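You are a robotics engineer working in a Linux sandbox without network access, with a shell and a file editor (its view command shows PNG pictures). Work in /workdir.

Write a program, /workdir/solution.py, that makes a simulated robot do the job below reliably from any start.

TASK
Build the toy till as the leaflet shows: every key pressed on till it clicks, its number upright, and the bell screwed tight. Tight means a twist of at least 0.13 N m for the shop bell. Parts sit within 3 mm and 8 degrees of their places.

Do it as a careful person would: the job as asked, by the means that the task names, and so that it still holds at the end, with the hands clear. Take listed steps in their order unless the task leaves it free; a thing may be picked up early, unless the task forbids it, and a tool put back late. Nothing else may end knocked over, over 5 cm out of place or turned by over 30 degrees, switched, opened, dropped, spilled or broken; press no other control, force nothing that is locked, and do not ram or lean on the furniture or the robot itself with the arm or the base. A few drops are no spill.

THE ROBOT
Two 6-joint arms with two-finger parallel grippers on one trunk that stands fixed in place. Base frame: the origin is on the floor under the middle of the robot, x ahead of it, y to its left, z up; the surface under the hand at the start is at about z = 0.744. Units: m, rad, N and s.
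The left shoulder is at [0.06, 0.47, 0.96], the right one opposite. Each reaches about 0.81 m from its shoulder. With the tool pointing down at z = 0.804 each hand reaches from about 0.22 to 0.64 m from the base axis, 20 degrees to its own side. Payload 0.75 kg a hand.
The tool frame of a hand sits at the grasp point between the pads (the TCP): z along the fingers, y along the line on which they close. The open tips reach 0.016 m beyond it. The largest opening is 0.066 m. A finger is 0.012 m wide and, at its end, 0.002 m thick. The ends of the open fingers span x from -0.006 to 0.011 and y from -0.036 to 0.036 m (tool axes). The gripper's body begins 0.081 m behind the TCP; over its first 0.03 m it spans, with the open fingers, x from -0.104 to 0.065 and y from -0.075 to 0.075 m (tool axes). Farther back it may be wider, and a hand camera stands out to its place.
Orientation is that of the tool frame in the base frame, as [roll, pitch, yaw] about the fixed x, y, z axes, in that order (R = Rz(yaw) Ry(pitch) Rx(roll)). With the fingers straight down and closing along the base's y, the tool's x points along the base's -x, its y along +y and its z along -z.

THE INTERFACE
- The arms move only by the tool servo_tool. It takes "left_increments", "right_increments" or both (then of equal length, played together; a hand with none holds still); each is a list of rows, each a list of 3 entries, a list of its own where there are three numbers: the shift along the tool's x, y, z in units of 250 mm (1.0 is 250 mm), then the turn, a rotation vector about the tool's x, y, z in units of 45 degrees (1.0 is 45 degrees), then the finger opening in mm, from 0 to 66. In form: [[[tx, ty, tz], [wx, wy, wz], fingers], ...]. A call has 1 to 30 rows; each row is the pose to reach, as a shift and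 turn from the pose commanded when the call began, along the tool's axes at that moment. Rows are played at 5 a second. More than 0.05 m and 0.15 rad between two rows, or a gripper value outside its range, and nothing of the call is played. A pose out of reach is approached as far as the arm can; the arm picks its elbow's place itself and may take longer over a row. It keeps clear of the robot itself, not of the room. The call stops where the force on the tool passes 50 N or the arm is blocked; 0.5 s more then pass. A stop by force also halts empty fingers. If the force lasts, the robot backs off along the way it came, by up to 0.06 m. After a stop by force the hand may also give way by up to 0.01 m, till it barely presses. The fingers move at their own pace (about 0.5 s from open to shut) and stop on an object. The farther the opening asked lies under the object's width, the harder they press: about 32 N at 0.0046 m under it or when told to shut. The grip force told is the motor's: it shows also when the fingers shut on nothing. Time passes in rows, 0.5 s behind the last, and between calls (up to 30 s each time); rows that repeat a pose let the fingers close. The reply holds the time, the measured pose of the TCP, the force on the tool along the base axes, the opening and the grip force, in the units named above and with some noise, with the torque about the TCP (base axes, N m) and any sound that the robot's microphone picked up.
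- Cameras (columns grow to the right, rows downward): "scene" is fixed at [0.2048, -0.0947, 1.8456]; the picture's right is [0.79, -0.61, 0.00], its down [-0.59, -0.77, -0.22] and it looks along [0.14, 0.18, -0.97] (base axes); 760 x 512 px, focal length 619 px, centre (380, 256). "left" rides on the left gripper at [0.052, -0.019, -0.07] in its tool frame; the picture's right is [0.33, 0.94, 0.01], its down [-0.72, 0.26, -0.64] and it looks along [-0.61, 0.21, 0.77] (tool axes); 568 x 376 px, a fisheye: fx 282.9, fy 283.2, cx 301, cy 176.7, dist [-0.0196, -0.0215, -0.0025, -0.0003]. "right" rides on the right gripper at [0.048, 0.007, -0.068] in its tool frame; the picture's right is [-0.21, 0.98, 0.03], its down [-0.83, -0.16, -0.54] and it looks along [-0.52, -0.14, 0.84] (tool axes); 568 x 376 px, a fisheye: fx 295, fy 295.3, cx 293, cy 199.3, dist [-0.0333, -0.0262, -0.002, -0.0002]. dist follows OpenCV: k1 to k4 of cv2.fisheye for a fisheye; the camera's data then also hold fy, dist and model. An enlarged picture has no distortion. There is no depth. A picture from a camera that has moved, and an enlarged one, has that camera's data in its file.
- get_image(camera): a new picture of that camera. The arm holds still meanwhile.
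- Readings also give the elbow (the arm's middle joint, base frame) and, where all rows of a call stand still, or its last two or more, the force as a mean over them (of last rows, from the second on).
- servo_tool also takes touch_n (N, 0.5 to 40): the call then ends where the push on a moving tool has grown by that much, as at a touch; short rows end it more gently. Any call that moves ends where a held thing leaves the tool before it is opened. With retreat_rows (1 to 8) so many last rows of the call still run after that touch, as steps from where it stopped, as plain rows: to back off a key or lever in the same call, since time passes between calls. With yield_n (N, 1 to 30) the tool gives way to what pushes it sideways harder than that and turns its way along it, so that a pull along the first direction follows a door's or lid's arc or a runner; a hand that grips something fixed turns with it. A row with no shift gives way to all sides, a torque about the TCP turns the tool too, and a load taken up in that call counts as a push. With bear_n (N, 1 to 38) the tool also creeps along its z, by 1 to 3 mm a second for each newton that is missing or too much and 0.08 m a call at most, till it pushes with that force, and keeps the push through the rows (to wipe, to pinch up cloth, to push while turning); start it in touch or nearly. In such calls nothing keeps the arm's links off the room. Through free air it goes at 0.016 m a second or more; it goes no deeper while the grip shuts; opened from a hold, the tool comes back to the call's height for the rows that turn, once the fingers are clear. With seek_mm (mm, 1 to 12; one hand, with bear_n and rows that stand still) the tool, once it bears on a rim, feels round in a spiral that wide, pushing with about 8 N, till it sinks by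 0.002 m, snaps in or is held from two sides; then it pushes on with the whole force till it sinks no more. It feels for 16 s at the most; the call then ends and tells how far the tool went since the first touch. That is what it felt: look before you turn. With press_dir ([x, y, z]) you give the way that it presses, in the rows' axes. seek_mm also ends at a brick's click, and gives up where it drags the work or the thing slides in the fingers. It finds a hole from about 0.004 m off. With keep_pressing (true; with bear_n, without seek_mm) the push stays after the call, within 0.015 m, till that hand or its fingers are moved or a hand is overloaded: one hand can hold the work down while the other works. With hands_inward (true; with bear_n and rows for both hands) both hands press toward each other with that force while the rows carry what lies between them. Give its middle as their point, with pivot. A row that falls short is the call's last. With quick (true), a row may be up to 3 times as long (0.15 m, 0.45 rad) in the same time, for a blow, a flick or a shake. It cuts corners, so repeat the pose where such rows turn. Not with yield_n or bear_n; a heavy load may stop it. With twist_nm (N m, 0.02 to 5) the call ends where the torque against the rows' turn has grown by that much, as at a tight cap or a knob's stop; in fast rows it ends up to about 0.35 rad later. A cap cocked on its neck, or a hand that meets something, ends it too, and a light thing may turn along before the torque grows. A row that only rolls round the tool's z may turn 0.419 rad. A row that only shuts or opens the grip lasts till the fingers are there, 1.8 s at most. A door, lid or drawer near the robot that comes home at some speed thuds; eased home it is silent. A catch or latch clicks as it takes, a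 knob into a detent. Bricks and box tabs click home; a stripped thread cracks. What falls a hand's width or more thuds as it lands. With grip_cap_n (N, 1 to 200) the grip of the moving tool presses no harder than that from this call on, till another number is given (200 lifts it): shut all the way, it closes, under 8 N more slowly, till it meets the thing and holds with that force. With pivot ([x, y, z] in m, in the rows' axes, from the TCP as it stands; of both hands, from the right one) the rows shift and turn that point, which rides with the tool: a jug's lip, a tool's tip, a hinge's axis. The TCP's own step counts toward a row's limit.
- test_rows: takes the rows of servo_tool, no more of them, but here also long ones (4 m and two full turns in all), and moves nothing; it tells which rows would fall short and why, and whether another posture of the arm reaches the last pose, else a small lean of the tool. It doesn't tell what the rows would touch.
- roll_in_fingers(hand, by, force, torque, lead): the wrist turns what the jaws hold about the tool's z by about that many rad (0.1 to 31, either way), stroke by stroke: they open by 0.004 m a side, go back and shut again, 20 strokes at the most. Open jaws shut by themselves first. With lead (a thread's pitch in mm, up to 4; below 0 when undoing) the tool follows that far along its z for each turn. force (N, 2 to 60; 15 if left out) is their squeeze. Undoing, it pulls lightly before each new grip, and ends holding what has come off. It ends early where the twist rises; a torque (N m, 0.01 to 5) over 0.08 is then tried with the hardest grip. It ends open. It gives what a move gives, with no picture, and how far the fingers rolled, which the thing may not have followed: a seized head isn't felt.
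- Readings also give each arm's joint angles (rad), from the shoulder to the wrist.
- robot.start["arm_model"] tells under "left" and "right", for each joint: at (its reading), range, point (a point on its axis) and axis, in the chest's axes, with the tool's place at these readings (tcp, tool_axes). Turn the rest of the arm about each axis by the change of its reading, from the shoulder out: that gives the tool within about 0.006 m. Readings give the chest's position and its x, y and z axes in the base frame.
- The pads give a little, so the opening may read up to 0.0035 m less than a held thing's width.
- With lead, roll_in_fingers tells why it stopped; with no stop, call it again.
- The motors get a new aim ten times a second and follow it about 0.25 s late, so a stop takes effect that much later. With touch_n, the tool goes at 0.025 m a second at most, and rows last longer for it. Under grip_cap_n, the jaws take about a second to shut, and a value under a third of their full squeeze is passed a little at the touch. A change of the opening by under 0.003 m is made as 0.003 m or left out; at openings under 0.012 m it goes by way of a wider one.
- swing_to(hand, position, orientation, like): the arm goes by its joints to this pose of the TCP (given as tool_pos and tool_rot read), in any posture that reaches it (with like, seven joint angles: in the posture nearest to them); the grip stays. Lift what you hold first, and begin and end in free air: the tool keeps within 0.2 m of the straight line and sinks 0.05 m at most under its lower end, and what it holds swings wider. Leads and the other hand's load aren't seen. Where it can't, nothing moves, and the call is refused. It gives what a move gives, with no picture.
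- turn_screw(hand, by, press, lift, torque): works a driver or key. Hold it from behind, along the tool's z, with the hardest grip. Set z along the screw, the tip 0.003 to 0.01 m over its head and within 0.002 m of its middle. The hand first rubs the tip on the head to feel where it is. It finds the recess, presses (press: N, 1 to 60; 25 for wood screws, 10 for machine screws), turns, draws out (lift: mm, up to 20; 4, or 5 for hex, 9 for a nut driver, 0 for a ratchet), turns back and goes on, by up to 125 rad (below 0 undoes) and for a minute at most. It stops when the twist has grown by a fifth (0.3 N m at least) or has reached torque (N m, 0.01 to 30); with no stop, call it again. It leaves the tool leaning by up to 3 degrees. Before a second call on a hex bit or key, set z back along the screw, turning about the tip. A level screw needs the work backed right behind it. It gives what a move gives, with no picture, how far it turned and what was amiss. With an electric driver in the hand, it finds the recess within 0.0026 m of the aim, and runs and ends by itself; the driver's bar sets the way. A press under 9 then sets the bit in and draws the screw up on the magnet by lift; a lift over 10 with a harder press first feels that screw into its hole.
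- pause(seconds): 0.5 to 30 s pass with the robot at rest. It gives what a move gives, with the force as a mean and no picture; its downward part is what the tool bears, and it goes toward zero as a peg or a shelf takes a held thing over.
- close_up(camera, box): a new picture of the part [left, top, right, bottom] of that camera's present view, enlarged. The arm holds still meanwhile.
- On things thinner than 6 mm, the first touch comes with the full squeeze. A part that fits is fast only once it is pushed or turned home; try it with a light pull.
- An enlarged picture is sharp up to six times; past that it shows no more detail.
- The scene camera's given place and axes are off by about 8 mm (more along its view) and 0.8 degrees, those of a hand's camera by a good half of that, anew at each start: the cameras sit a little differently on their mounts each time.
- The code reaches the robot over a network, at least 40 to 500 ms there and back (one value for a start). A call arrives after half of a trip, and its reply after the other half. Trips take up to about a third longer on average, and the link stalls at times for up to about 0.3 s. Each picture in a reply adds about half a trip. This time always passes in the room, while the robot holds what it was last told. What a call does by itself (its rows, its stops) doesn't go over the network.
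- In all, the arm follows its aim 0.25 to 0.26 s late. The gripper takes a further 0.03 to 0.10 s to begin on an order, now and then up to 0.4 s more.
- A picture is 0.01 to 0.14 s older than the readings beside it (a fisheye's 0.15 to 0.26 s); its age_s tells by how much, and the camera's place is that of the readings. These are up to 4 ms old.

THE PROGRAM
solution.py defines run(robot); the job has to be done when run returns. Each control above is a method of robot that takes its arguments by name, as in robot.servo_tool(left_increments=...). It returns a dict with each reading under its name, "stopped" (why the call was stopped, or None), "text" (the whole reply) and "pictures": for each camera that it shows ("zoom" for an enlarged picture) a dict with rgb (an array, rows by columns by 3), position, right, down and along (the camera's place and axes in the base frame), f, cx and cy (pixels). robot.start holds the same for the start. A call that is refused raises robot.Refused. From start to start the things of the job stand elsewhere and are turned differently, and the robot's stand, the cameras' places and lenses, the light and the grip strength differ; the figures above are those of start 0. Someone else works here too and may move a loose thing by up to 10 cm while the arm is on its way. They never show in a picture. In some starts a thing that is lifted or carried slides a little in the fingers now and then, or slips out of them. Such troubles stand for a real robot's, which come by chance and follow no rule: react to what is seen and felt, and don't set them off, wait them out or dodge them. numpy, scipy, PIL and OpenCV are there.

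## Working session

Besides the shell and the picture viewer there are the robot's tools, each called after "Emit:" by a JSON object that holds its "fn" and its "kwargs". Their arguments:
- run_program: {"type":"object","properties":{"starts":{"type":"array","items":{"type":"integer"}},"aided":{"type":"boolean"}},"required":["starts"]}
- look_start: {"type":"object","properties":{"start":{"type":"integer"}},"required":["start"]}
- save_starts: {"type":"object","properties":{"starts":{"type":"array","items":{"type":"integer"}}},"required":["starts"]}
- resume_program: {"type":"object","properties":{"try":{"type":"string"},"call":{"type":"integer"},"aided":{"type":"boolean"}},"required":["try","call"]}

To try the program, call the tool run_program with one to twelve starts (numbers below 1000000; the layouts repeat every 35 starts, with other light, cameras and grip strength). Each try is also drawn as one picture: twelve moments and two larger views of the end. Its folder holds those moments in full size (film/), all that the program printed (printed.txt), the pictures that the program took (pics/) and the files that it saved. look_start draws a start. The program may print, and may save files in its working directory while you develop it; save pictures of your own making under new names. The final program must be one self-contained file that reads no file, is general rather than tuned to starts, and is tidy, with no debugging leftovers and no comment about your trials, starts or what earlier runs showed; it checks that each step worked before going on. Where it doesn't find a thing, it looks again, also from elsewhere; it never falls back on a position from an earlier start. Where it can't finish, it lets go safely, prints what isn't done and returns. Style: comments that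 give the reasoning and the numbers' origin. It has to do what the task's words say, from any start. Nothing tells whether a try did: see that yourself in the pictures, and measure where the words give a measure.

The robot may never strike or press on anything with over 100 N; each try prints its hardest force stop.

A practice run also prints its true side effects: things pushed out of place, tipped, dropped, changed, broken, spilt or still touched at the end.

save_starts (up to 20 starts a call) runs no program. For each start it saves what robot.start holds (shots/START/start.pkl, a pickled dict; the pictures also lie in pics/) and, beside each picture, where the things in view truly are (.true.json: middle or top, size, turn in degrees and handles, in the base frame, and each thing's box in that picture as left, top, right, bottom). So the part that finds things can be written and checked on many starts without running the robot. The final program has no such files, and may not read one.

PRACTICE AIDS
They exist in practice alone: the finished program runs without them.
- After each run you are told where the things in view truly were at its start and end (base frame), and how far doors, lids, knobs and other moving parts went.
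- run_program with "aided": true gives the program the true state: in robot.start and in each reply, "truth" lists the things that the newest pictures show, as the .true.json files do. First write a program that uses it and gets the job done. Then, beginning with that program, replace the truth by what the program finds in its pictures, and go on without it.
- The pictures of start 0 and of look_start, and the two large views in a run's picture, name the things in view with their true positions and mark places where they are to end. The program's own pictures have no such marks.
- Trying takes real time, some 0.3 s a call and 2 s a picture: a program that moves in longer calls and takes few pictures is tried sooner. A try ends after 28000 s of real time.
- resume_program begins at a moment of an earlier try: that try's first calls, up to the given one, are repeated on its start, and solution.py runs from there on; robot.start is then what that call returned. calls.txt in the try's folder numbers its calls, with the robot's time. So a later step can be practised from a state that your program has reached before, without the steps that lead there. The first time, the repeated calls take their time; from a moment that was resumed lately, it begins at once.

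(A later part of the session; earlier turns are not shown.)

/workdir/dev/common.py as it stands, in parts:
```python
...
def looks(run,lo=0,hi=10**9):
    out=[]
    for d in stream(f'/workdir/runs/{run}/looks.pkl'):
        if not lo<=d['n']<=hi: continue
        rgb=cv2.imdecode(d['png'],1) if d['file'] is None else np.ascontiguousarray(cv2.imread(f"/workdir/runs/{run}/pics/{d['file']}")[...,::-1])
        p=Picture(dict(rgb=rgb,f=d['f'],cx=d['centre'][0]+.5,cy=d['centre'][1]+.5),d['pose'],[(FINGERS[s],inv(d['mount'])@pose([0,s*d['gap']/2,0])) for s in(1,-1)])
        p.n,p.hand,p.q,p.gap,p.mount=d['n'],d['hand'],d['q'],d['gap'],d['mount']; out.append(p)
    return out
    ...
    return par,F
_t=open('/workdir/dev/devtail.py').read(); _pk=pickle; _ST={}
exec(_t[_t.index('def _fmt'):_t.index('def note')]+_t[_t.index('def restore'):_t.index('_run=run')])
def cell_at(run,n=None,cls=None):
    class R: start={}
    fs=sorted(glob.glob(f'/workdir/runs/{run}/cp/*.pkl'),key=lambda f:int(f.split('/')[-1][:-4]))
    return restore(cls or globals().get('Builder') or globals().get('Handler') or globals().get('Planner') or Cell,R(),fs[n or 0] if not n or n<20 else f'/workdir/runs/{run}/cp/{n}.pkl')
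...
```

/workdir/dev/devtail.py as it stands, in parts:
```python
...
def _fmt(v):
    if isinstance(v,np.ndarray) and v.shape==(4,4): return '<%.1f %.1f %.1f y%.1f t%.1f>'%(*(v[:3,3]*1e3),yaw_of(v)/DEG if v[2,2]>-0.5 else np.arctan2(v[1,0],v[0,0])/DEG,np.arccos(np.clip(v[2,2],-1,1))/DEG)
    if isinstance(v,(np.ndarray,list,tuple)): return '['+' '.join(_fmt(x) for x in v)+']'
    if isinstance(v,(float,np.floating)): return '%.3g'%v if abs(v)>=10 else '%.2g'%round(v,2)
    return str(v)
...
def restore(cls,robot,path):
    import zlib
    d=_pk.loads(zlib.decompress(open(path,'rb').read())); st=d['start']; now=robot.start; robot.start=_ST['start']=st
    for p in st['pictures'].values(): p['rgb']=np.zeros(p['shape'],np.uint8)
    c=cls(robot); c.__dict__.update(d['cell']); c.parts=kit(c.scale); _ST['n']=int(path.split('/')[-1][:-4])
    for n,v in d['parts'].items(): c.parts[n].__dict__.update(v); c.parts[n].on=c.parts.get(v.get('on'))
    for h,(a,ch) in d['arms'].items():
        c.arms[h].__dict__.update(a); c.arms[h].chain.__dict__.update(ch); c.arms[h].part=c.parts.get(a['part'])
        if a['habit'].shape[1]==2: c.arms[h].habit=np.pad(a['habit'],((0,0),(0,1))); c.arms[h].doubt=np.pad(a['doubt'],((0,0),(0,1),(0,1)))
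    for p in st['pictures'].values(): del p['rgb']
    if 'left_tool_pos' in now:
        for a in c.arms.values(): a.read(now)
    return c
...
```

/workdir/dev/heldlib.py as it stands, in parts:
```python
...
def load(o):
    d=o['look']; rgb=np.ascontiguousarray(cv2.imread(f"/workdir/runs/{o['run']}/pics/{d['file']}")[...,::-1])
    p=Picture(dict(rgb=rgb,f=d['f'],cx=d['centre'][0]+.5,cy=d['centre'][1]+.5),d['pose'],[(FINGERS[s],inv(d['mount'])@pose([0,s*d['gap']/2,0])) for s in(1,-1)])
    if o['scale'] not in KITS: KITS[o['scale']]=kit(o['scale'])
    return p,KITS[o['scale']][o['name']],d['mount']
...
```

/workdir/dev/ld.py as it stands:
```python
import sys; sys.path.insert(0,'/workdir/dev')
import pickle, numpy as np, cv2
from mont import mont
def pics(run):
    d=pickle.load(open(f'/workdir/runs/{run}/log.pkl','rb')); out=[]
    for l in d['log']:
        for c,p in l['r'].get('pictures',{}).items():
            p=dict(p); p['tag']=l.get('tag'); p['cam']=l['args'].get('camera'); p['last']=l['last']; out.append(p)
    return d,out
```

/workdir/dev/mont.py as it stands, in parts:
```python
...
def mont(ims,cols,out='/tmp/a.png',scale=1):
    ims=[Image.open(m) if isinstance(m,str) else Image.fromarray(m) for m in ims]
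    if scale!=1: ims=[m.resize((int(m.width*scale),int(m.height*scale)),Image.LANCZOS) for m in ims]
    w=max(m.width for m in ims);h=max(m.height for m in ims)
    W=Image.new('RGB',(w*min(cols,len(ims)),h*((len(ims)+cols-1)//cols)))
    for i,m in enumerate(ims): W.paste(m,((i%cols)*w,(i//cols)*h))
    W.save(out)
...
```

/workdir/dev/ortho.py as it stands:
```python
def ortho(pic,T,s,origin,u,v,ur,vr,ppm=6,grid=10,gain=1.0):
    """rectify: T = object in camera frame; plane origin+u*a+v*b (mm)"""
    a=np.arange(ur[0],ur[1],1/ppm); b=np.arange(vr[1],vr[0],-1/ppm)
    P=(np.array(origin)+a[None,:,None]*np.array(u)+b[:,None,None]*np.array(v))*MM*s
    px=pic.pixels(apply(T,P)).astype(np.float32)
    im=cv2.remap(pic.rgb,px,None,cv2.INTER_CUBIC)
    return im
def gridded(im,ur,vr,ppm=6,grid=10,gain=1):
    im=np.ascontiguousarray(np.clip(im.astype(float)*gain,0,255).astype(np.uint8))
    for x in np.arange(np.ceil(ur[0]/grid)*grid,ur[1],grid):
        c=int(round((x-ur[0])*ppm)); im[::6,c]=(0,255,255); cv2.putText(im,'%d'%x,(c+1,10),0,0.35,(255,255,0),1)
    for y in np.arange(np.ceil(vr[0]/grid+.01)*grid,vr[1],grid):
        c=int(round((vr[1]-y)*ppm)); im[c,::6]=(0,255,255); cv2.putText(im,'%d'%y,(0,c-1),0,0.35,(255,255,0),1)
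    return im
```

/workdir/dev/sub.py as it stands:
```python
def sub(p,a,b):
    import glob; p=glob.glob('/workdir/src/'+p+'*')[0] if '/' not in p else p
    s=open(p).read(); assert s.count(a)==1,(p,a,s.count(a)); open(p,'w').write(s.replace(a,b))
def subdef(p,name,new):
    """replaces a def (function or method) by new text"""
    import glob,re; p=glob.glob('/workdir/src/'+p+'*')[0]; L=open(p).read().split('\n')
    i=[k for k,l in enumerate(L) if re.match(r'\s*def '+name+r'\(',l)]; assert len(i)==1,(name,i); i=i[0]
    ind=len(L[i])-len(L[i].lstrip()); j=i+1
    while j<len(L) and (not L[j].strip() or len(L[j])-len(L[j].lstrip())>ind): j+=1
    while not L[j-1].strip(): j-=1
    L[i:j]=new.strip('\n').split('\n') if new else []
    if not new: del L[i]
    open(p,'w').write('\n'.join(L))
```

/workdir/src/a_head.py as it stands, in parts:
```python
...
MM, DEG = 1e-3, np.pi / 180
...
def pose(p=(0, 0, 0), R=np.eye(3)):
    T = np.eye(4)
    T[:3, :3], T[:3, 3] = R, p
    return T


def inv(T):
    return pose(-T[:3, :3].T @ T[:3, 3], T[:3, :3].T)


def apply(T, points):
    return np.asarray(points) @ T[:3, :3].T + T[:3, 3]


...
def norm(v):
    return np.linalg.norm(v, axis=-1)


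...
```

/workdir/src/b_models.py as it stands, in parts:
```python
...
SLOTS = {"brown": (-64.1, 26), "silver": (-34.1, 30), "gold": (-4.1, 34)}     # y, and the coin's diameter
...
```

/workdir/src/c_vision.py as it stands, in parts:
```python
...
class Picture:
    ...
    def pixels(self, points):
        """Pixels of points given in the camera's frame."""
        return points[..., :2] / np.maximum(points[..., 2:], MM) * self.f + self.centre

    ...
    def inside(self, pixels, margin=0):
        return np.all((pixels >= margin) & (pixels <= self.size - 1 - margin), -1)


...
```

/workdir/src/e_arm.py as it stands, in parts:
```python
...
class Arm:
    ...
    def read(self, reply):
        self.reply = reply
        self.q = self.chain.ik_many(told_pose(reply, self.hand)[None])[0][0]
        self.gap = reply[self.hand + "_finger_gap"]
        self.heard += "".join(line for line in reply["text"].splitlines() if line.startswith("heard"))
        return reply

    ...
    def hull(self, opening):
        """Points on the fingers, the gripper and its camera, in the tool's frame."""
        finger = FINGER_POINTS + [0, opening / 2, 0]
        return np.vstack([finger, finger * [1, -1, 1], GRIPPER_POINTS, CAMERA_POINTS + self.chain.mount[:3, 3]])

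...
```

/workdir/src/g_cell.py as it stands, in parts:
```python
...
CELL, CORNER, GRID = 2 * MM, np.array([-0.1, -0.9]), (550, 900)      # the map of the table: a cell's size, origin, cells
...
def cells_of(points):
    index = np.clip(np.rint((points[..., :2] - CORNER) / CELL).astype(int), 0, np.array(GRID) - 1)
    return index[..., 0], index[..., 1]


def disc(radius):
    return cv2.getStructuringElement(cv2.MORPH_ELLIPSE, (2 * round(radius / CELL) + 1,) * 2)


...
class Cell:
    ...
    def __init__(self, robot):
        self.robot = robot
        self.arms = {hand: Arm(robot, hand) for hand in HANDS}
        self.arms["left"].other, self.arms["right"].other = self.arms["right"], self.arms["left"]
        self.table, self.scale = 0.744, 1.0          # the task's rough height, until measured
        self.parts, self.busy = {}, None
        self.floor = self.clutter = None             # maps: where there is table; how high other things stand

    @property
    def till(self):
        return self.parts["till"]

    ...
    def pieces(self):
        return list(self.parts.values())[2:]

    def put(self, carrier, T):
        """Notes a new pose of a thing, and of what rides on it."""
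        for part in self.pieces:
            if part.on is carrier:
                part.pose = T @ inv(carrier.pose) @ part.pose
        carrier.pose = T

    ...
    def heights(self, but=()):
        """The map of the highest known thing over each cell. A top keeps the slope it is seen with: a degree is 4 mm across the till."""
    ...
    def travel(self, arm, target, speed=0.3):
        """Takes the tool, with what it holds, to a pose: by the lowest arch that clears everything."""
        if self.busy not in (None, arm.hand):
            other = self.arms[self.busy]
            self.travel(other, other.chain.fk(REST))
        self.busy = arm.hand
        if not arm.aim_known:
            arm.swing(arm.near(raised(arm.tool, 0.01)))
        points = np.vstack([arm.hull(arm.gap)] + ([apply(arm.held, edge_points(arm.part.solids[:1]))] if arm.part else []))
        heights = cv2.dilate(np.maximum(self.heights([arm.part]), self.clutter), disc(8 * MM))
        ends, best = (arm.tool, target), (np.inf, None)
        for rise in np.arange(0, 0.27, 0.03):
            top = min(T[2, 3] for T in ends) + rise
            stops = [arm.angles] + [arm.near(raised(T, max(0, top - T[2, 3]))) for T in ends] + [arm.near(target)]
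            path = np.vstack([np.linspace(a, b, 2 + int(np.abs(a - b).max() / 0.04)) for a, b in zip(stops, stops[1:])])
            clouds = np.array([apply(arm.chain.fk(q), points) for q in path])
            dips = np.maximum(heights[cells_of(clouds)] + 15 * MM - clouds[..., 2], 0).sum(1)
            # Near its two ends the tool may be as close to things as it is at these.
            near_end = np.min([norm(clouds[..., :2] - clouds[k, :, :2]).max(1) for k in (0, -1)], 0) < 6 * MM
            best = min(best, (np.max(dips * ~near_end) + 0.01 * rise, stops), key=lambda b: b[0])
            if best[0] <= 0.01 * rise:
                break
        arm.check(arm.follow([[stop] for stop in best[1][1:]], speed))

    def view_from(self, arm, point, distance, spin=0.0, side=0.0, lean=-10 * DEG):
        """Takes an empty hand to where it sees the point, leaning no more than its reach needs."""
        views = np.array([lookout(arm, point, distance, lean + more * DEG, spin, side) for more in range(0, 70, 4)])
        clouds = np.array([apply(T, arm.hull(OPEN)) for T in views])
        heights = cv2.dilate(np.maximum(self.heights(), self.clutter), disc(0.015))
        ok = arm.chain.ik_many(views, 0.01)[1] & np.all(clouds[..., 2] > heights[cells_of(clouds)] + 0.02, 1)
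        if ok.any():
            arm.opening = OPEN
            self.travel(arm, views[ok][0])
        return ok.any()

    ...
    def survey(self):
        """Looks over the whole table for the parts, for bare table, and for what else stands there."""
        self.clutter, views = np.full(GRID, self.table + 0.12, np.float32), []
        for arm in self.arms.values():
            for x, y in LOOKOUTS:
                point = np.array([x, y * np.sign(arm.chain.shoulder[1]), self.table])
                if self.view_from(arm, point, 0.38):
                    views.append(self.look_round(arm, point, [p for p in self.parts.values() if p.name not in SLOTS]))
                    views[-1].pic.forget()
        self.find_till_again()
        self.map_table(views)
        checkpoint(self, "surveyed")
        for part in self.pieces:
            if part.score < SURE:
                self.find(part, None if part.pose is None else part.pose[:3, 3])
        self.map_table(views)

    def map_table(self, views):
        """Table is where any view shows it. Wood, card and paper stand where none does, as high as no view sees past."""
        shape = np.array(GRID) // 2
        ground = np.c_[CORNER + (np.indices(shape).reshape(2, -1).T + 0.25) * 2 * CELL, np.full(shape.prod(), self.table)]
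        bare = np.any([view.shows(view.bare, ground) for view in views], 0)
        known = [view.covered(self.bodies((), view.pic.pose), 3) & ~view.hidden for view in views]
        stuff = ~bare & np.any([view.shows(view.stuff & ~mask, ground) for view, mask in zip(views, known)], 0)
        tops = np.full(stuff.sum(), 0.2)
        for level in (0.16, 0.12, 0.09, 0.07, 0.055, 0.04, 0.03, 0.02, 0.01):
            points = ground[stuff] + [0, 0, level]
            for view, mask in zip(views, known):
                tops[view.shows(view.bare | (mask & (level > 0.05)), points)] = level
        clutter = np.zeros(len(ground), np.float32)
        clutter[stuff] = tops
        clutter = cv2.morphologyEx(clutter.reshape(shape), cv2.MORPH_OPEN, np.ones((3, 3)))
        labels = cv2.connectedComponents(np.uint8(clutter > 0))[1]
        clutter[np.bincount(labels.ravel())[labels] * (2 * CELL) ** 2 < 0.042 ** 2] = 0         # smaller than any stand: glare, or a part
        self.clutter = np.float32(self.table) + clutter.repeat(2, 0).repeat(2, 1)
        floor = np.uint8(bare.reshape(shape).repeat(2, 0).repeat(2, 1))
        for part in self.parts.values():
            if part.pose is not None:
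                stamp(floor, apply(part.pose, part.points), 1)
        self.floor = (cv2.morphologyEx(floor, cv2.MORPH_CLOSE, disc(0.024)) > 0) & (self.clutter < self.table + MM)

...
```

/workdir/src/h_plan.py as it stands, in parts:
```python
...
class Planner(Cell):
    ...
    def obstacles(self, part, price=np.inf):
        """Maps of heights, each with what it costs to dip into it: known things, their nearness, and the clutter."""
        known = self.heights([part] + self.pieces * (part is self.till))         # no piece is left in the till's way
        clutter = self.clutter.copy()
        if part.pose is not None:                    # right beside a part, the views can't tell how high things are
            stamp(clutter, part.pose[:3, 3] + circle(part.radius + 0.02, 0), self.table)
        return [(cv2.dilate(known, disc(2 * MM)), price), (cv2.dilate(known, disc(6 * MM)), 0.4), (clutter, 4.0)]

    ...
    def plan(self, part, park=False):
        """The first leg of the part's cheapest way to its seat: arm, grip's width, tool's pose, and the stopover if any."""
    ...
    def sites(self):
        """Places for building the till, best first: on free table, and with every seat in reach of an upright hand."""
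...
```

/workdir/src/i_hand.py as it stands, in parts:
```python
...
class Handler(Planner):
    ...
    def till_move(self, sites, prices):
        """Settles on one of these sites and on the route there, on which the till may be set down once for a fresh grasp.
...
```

View /tmp/a.png

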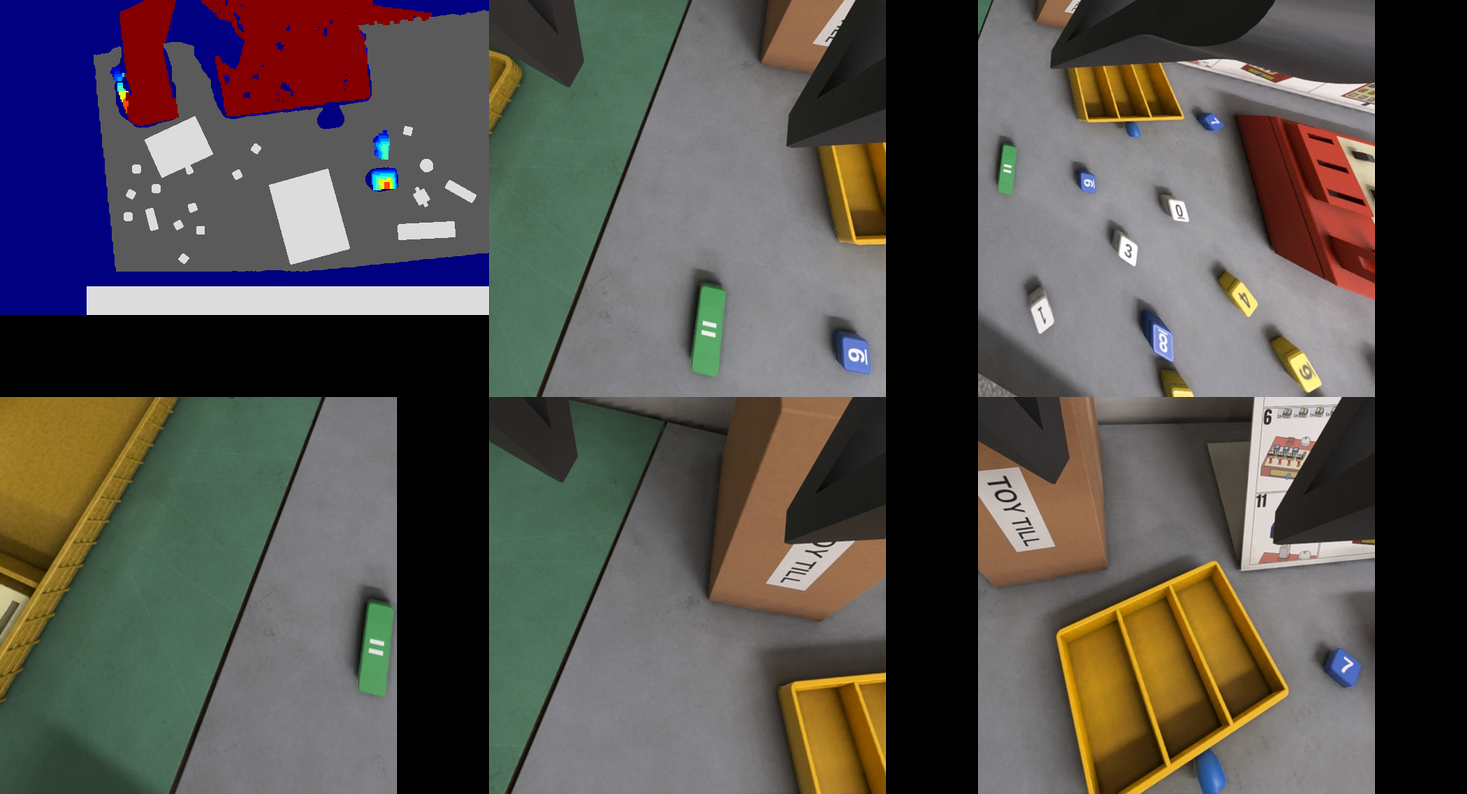

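```bash
cd /workdir && cat > /tmp/t.py <<'EOF'
import cv2,numpy as np,json
ims=[]
for s in range(35):
    im=cv2.imread(f'/workdir/shots/{s}/pics/000_scene.png'); j=json.load(open(f'/workdir/shots/{s}/pics/000_scene.json'))
    R=np.array([j['right'],j['down'],j['along']]); p=R@(np.array([0.72,0.42,0.82])-j['position']); u=p[:2]/p[2]*j['f']+[j['cx'],j['cy']]
    w=int(0.62*j['f']/p[2]); M=np.float32([[200/w,0,100-u[0]*200/w],[0,200/w,85-u[1]*200/w]]); c=cv2.warpAffine(im,M,(200,170))
    cv2.putText(c,str(s),(3,14),0,0.5,(0,255,255),1); ims.append(c)
cv2.imwrite('/tmp/a.png',np.vstack([np.hstack(ims[i:i+7]) for i in range(0,35,7)]))
im=cv2.imread('/workdir/runs/052_start223/pics/000_scene.png'); j=json.load(open('/workdir/runs/052_start223/pics/000_scene.json')); print(j)
cv2.imwrite('/tmp/b.png',cv2.resize(im[:220,60:340],None,fx=3,fy=3,interpolation=cv2.INTER_CUBIC))
EOF
python3 /tmp/t.py
```

```text
{'position': [0.0622, 0.0639, 1.7885], 'right': [-0.0019, -1.0, 0.0], 'down': [-0.958, 0.0018, -0.2866], 'along': [0.2866, -0.0005, -0.958], 'f': 545.2, 'cx': 380.0, 'cy': 256.0, 'age_s': 0.078}
```

View /tmp/a.png

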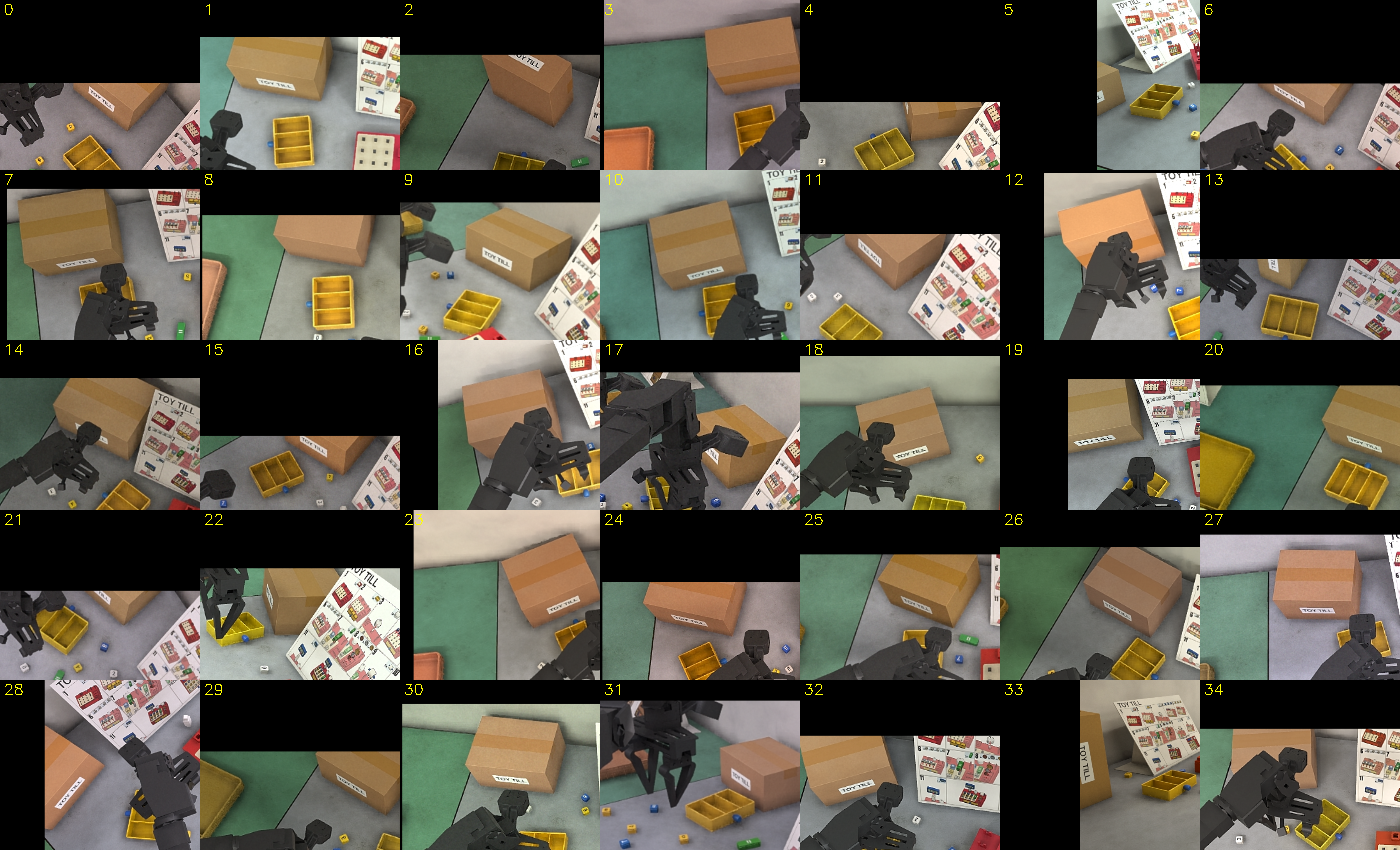

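View /tmp/b.png

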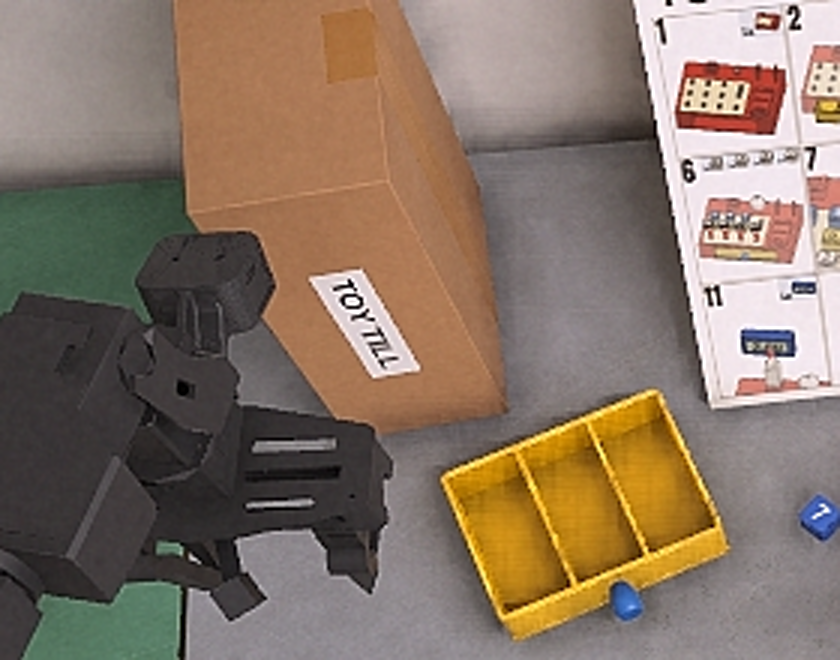

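```bash
cd /workdir && cat dev/t_plan.py && cat src/d_kin.py | sed -n 1,75p && cat > /tmp/t.py <<'EOF'
import numpy as np,json
j=json.load(open('/workdir/runs/052_start223/pics/000_scene.json')); R=np.array([j['right'],j['down'],j['along']]); P=np.array(j['position'])
ray=lambda u,v: R.T@np.array([(u-j['cx'])/j['f'],(v-j['cy'])/j['f'],1])
r=ray(229,137.3); b=P+r*(0.7335-P[2])/r[2]; print(b)
r=ray(189.3,60); t=(b-P)[:2]@r[:2]/(r[:2]@r[:2]); print(P+t*r, (P+t*r)[2]-0.7335)
EOF
python3 /tmp/t.py; ls -d runs/04[5-8]*/cp runs/040*/cp runs/039*/cp | wc -l
```

```text
exec(open('/workdir/dev/common.py').read())
for run in sorted(glob.glob('/workdir/runs/0[34][059]_*')):
    r=run.split('/')[-1]
    if not glob.glob(run+'/cp/*'): continue
    c=cell_at(r)
    if any(c.parts[n].pose is None for n in SLOTS): print(r,'no coins'); continue
    t0=time.time(); S,C=c.sites(); note=lambda *a: a[0]=='till_move' and globals().update(TM=a); arm,k,leg=c.till_move(S,C); P=[p for p in c.pieces if p.pose is not None]; msg=[]
    for p in sorted(filter(c.in_the_way,P),key=lambda p:-p.pose[1,3]):
        try: p.pose=c.plan(p,True)[3]; msg.append(p.name)
        except Trouble as e: msg.append('!'+p.name)
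    msg.append('| left'); msg+=[p.name for p in P if c.in_the_way(p)]; msg.append('|')
    passed = np.maximum(c.heights([c.till]), c.clutter)[np.any([stamp(np.zeros(GRID, np.uint8), apply(T, 1.03 * c.till.points), 1) for T in c.route[1:]], 0)]; msg.append('%.0f|'%(1e3*(passed.max()-c.table)))
    c.put(c.till,c.site); c.route=[c.site]
    for p in P:
        try:
            for i in range(5):
                a,w,tool,stop=c.plan(p)
                if stop is None: break
                p.pose=stop
            if i: msg.append(f'{p.name}+{i}')
        except Trouble as e: msg.append('!'+p.name)
        p.pose=c.seat_of(p)
        if p.name=='drawer': c.poke(p,(0,-82,12),[p.pose,c.till.pose@p.place])
        p.pose=c.till.pose@p.place; p.on=c.till
    print(r[-2:],'%.0f %.0f'%(C[0],TM[1]),len(leg),arm.hand[0],_fmt(c.site)[1:-6],'%.1fs'%(time.time()-t0),*msg)


# ---------------------------------------------------------------- kinematics and calibration

AXIS = [2, 1, 1, 2, 1, 2]            # each joint's axis in its own link's frame; the third of the seven readings is a fixed dummy
# Well inside the joints' ranges, and clear of the straight wrist, where the posture may flip.
LOW = np.array([-2.0, -1.2, 0.25, -1.9, 0.2, -2.9])
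HIGH = np.array([2.0, 1.212, 2.75, 1.9, 2.10, 2.9])


class Chain:
    """One arm's kinematics, from the robot's own model, with the errors found by calibration."""

    def __init__(self, start, hand):
        model = start["arm_model"][hand]
        shoulder, elbow, wrist = (np.array(model["point"][i]) for i in (1, 3, 5))
        self.shoulder = shoulder + start["chest position"]
        self.sign = np.where(np.array(AXIS) == 2, np.sign(model["axis"][0][2]), 1)
        self.upper, self.fore, self.hand = norm(elbow - shoulder), norm(wrist - elbow), norm(model["tcp"] - wrist)
        self.crank = np.arctan2(np.cross(model["axis"][1], [0, 0, 1]) @ (elbow - shoulder), (elbow - shoulder)[2]) - model["at"][1]
        self.lens = {k: v for k, v in start["pictures"][hand].items() if k != "rgb"}
        self.frame_size = start["pictures"][hand]["rgb"].shape[1::-1]
        self.told_mount = self.mount = inv(told_pose(start, hand)) @ told_camera(self.lens)
        self.offsets = np.zeros(6)

    def links(self, q):
        steps = [self.shoulder, (0, 0, 0), self.upper * np.array([np.sin(self.crank), 0, np.cos(self.crank)]),
                 (0, 0, self.fore), (0, 0, 0), (0, 0, self.hand)]
        joints = [pose(p, turn(np.eye(3)[axis] * a)) for p, axis, a in zip(steps, AXIS, q)]
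        return list(itertools.accumulate(joints, np.matmul))

    def fk(self, q):
        return self.links(q)[-1]

    def jacobian(self, q, point=None):
        links = self.links(q)
        axes = np.array([T[:3, axis] for T, axis in zip(links, AXIS)])
        places = np.array([T[:3, 3] for T in links])
        return np.vstack([np.cross(axes, (places[-1] if point is None else point) - places).T, axes.T])

    def ik_many(self, poses, spare=0.0):
        """Elbow-up joint angles for an array of tool poses, and which of them are within reach."""
        w = poses[:, :3, 3] - self.hand * poses[:, :3, 2] - self.shoulder
        a, b, d = self.upper, self.fore, norm(w)
        q0 = np.arctan2(w[:, 1], w[:, 0])
        q1 = (np.arctan2(norm(w[:, :2]), w[:, 2]) - self.crank
              - np.arccos(np.clip((a * a + d * d - b * b) / (2 * a * d), -1, 1)))
        q2 = np.pi + self.crank - np.arccos(np.clip((a * a + b * b - d * d) / (2 * a * b), -1, 1))
        # The rows of the tool's rotation, taken back through the waist's turn and the forearm's pitch.
        c0, s0, c, s = (f(angle)[:, None] for angle in (q0, q1 + q2) for f in (np.cos, np.sin))
        x, y, z = poses[:, :3, :3].transpose(1, 0, 2)
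        x, y = c0 * x + s0 * y, c0 * y - s0 * x
        x, z = c * x - s * z, s * x + c * z
        q = np.c_[q0, q1, q2, np.arctan2(y[:, 2], x[:, 2]), np.arccos(np.clip(z[:, 2], -1, 1)), np.arctan2(z[:, 1], -z[:, 0])]
        return q, (d < a + b - 6 * MM - spare) & np.all((q > LOW + 5 * spare) & (q < HIGH - 5 * spare), 1)

    def ik(self, T, spare=0.0):
        q, ok = self.ik_many(T[None], spare)
        return q[0] if ok[0] else None


def told_pose(reply, hand):
    return pose(reply[hand + "_tool_pos"], Rotation.from_euler("xyz", reply[hand + "_tool_rot"]).as_matrix())


def told_camera(data):
    return pose(data["position"], Rotation.from_matrix(np.c_[data["right"], data["down"], data["along"]]).as_matrix())


def calibrate(chains, sightings, finger_views, till):
    """Finds the joint offsets, the cameras' mounts, the kit's scale and the till's pose.

    sightings: (hand, joint readings, Fit of the till at scale 1); finger_views: hand -> Fit of the tool.
    """
    def whitener(fit, shift, angle):
[0.64612442 0.38910539 0.7335    ]
[0.64736089 0.3868651  0.99647899] 0.26297899288264037
48
```

```bash
cd /workdir && cat > /tmp/e.py <<'EOF'
exec(open('/workdir/dev/sub.py').read())
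sub('g_cell','''        self.floor = self.clutter = None             # maps: where there is table; how high other things stand
''','''        self.floor = self.clutter = None             # maps: where there is table; how high other things stand
        self.towers = None                           # the same for the carton and the leaflet alone, with a margin
''')
sub('g_cell','''        heights = cv2.dilate(np.maximum(self.heights([arm.part]), self.clutter), disc(8 * MM))''',
'''        heights = cv2.dilate(np.max([self.heights([arm.part]), self.clutter, self.towers], 0), disc(8 * MM))''')
sub('g_cell','''        heights = cv2.dilate(np.maximum(self.heights(), self.clutter), disc(0.015))''',
'''        heights = cv2.dilate(np.max([self.heights(), self.clutter, self.towers], 0), disc(0.015))''')
sub('g_cell','''        self.clutter, views = np.full(GRID, self.table + 0.12, np.float32), []
''','''        self.clutter = self.towers = np.full(GRID, self.table + 0.12, np.float32)
        views = []
''')
sub('g_cell','''        clutter[np.bincount(labels.ravel())[labels] * (2 * CELL) ** 2 < 0.042 ** 2] = 0         # smaller than any stand: glare, or a part
        self.clutter = np.float32(self.table) + clutter.repeat(2, 0).repeat(2, 1)
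''','''        size = np.sqrt(np.bincount(labels.ravel()))[labels] * 2 * CELL
        clutter[size < 0.042] = 0                    # smaller than any stand: glare, or a part
        towers = np.float32(0.28) * (clutter > 0.1) * (size > 0.12)       # too wide to see past; the carton on its end is that high
        self.clutter, towers = (np.float32(self.table) + grid.repeat(2, 0).repeat(2, 1) for grid in (clutter, towers))
        self.towers = cv2.dilate(towers, disc(0.012))                     # what the map and the hand may be off together
''')
sub('h_plan','''        """Maps of heights, each with what it costs to dip into it: known things, their nearness, and the clutter."""''',
'''        """Maps of heights, each with what it costs to dip into it: known things, the clutter, the towers, and their nearness."""''')
sub('h_plan','''        return [(cv2.dilate(known, disc(2 * MM)), price), (cv2.dilate(known, disc(6 * MM)), 0.4), (clutter, 4.0)]''',
'''        return [(cv2.dilate(known, disc(2 * MM)), price), (cv2.dilate(known, disc(6 * MM)), 0.4), (clutter, 4.0),
                (self.towers, 4.0), (cv2.dilate(self.towers, disc(0.016)), 1.0)]''')
sub('/workdir/dev/devtail.py','''    for n,v in d['parts'].items(): c.parts''','''    if c.towers is None:
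        lab=cv2.connectedComponents(np.uint8(c.clutter>c.table+MM))[1]; size=np.sqrt(np.bincount(lab.ravel()))[lab]*CELL
        c.towers=cv2.dilate(np.float32(c.table+0.28*(c.clutter>c.table+0.1)*(size>0.12)),disc(0.012))
    for n,v in d['parts'].items(): c.parts''')
EOF
python3 /tmp/e.py; grep -n "obstacles(.*)\[" src/*.py
cat > dev/t_tow.py <<'EOF'
exec(open('/workdir/dev/common.py').read())
seen=set()
runs=[]
for run in sorted(glob.glob('/workdir/runs/052_*')+glob.glob('/workdir/runs/04[05678]_*')+glob.glob('/workdir/runs/03[059]_*'),reverse=True):
    r=run.split('/')[-1]; L=int(r.split('start')[1])%35
    if L in seen or not glob.glob(run+'/cp/*'): continue
    seen.add(L); runs.append((L,r))
for L,r in sorted(runs)[int(sys.argv[1])::2]:
  out=[]
  for use in (0,1):
    c=cell_at(r)
    if any(c.parts[n].pose is None for n in SLOTS): out.append('no coins'); break
    tall=cv2.erode(np.uint8(c.towers>c.table+0.1),disc(0.012)); dist=(cv2.distanceTransform(1-tall,cv2.DIST_L2,5)-cv2.distanceTransform(tall,cv2.DIST_L2,5))*2
    if not use: c.towers=np.full(GRID,c.table,np.float32)
    def near(a,tool,w):
        P=apply(tool,a.hull(w+0.01)); d=dist[cells_of(P)]
        return '' if d.min()>25 else '(%.0f%s)'%(d.min(),'c' if P[d.argmin(),1]>0.3 else '')
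    S,C=c.sites(); note=lambda *a: a[0]=='till_move' and globals().update(TM=a); arm,k,leg=c.till_move(S,C); P=[p for p in c.pieces if p.pose is not None]
    msg=['%.0f/%.0f'%(C[0],TM[1]),len(leg),'till'+near(arm,c.till.pose@c.till.grasps[k],0.01)]
    for p in sorted(filter(c.in_the_way,P),key=lambda p:-p.pose[1,3]):
        try:
            a,w,tool,p.pose=c.plan(p,True)
            if near(a,tool,w): msg.append('p'+p.name+near(a,tool,w))
        except Trouble as e: msg.append('!'+p.name)
    c.put(c.till,c.site); c.route=[c.site]
    for p in P:
        try:
            s=''
            for i in range(5):
                a,w,tool,stop=c.plan(p); s+=near(a,tool,w)
                if stop is None: break
                p.pose=stop
            if i or s: msg.append(f'{p.name}{"+"*i}{s}')
        except Trouble as e: msg.append('!'+p.name)
        p.pose=c.till.pose@p.place; p.on=c.till
    out.append(' '.join(map(str,msg)))
  print(L,'  ==>  '.join(out) if len(set(out))>1 else out[0]+' same',flush=True)
EOF
(OMP_NUM_THREADS=1 python3 dev/t_tow.py 0 > /tmp/t0.txt 2>&1 & OMP_NUM_THREADS=1 python3 dev/t_tow.py 1 > /tmp/t1.txt 2>&1; wait); sort -n /tmp/t0.txt /tmp/t1.txt
```

```text
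src/h_plan.py:141:        return part.pose is not None and part.name not in SLOTS and np.isfinite(self.picks(part, self.obstacles(part))[0]).any()
src/i_hand.py:115:        free = self.crowding(arm, np.array([tool] * 3), ways[:3] + 4 * MM, self.obstacles(part)[:1]) == 0
src/j_build.py:166:        costs = np.array([self.holds(arm, part, np.array(poses), self.obstacles(part), True, (tools, np.full(len(tools), -LEEWAY)))[0].sum(0)
0 8/12 13 till bell+ 8+ display(13) same
1 19/21 13 till same
2 11/18 13 till display+ same
3 13/15 13 till same
4 15/21 13 till 7+ same
5 14/27 9 till drawer(22c) roll(22)  ==>  14/27 9 till roll+
6 12/19 13 till 7(20)  ==>  12/19 13 till
7 10/12 13 till 5+(6)  ==>  10/12 13 till 5+
8 25/39 9 till 9(2c)  ==>  25/39 9 till
9 18/25 13 till 8(23c) same
10 12/17 13 till bell+(24)  ==>  12/17 13 till bell+
11 13/24 9 till 8(18c)  ==>  13/24 9 till
12 17/20 13 till 7(9) 8+ display+  ==>  17/20 13 till 7+ 8+ display+
13 13/20 13 till drawer(14c)  ==>  13/20 13 till
14 13/28 7 till same
15 15/20 13 till 4(-13c) display+ same
16 13/17 13 till 8(6c) 9(4)  ==>  13/17 13 till 8+
17 14/17 13 till 9+ post(20)  ==>  14/17 13 till 9+
18 11/18 13 till 5+(8) display(20) same
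19 14/23 13 till roll(23) display+  ==>  14/23 13 till display+
20 13/15 13 till same
21 24/47 8 till 2+(24)  ==>  24/47 8 till 2+
22 7/8 13 till 0(-2)  ==>  7/8 13 till
23 10/12 13 till same
24 13/18 13 till 8(12) 0(9) post(2)  ==>  13/18 13 till 8(12)
25 16/27 8 till total(17)  ==>  16/27 8 till
26 14/19 13 till bell+(2) 9+  ==>  14/19 13 till bell+ 9+
27 11/17 13 till drawer(8) 8+ 2+(10)  ==>  11/17 13 till 8+ 2+
28 19/23 13 till same
29 18/20 13 till bell+(2) total(6c)  ==>  18/20 13 till bell+(2)
30 13/15 13 till 8+(6) 4+ 6+(22) 1+(4c)  ==>  13/15 13 till 8+(13) 4+ 6+(22) 1+
31 15/16 13 till drawer+ !total same
32 15/20 13 till 8(6c) 2(13) 3(4c) post(16c)  ==>  15/20 13 till 8(14c) 3(4c)
33 9/11 13 till 9(18) 5(-48) same
34 11/16 13 till total+ same
```

```bash
cd /workdir && cat > /tmp/t.py <<'EOF'
src=open('/workdir/dev/t_tow.py').read(); exec(src[:src.index('for L,r in sorted')])
runs=dict(runs); ims=[]
for L,name in ((15,'4'),(31,'total'),(32,'3'),(33,'5'),(29,'bell'),(24,'8')):
    r=runs[L]; c=cell_at(r); S,C=c.sites(); c.till_move(S,C); c.put(c.till,c.site); c.route=[c.site]; p=c.parts[name]
    for o in c.pieces[:c.pieces.index(p)]: o.pose=c.till.pose@o.place; o.on=c.till
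    h=np.clip((c.clutter-c.table)/0.2,0,1); im=cv2.applyColorMap(np.uint8(h*255),cv2.COLORMAP_JET)[...,::-1].copy(); im[h<0.01]=0; im[c.floor]=(90,90,90); im[c.heights()>c.table+MM]=(220,220,220)
    note=lambda *a: print(r,*map(_fmt,a))
    try:
        a,w,tool,stop=c.plan(p); P=apply(tool,a.hull(w+0.01)); im[cells_of(P)]=(0,255,0); bad=c.clutter[cells_of(P)]>c.table+0.1
        print(_fmt(p.pose), 'lowest hull point over tall cells', (P[bad,2].min()-c.table) if bad.any() else None)
    except Trouble as e: print(e,_fmt(p.pose),p.score)
    note=lambda *a:0
    i,j=cells_of(p.pose[:3,3]); ims.append(cv2.resize(np.ascontiguousarray(im[i-90:i+90,j-90:j+90][::-1,::-1]),(360,360),interpolation=cv2.INTER_NEAREST))
    V=[v for v in looks(r,40,170) if v.f<700 and v.inside(v.pixels(apply(inv(v.pose),p.pose[None,:3,3])))[0]]
    v=min(V,key=lambda v:norm(v.pixels(apply(inv(v.pose),p.pose[:3,3]))-v.size/2)); ims.append(cv2.resize(np.ascontiguousarray(v.rgb[::-1,::-1]),(360,360)))
mont(ims,4,scale=1)
EOF
OMP_NUM_THREADS=1 python3 /tmp/t.py
```

```text
045_start120 plan 4 left 10.8 14.8 <721.8 287.0 749.8 y-38.9 t142.5> None
<730.1 280.4 741.5 y141.1 t0.0> lowest hull point over tall cells 0.08723336342037946
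048_start8186 plan total left inf inf <0.0 0.0 0.0 y0.0 t90.0> None
no hand can take the key total from where it lies <616.5 17.8 746.2 y75.4 t0.0> 0.7878334522247314
040_start102 plan 3 left 5.4 7.9 <575.4 337.5 753.5 y170.1 t157.5> None
<577.1 337.2 740.6 y80.1 t0.0> lowest hull point over tall cells None
047_start138 plan 5 left 10.7 13.3 <714.5 323.6 753.9 y13.2 t150.0> None
<723.6 325.7 744.3 y-76.8 t0.0> lowest hull point over tall cells 0.015451263236645807
040_start134 plan bell right 12.8 16.8 <780.1 -450.8 752.9 y-23.1 t133.8> <444.0 -532.0 741.1 y0.0 t0.0>
<789.2 -450.7 741.1 y3.6 t0.0> lowest hull point over tall cells None
046_start129 plan 8 left 1.6 4.7 <576.9 150.6 754.4 y139.0 t150.0> None
<579.6 148.2 741.5 y139.0 t0.0> lowest hull point over tall cells None
```

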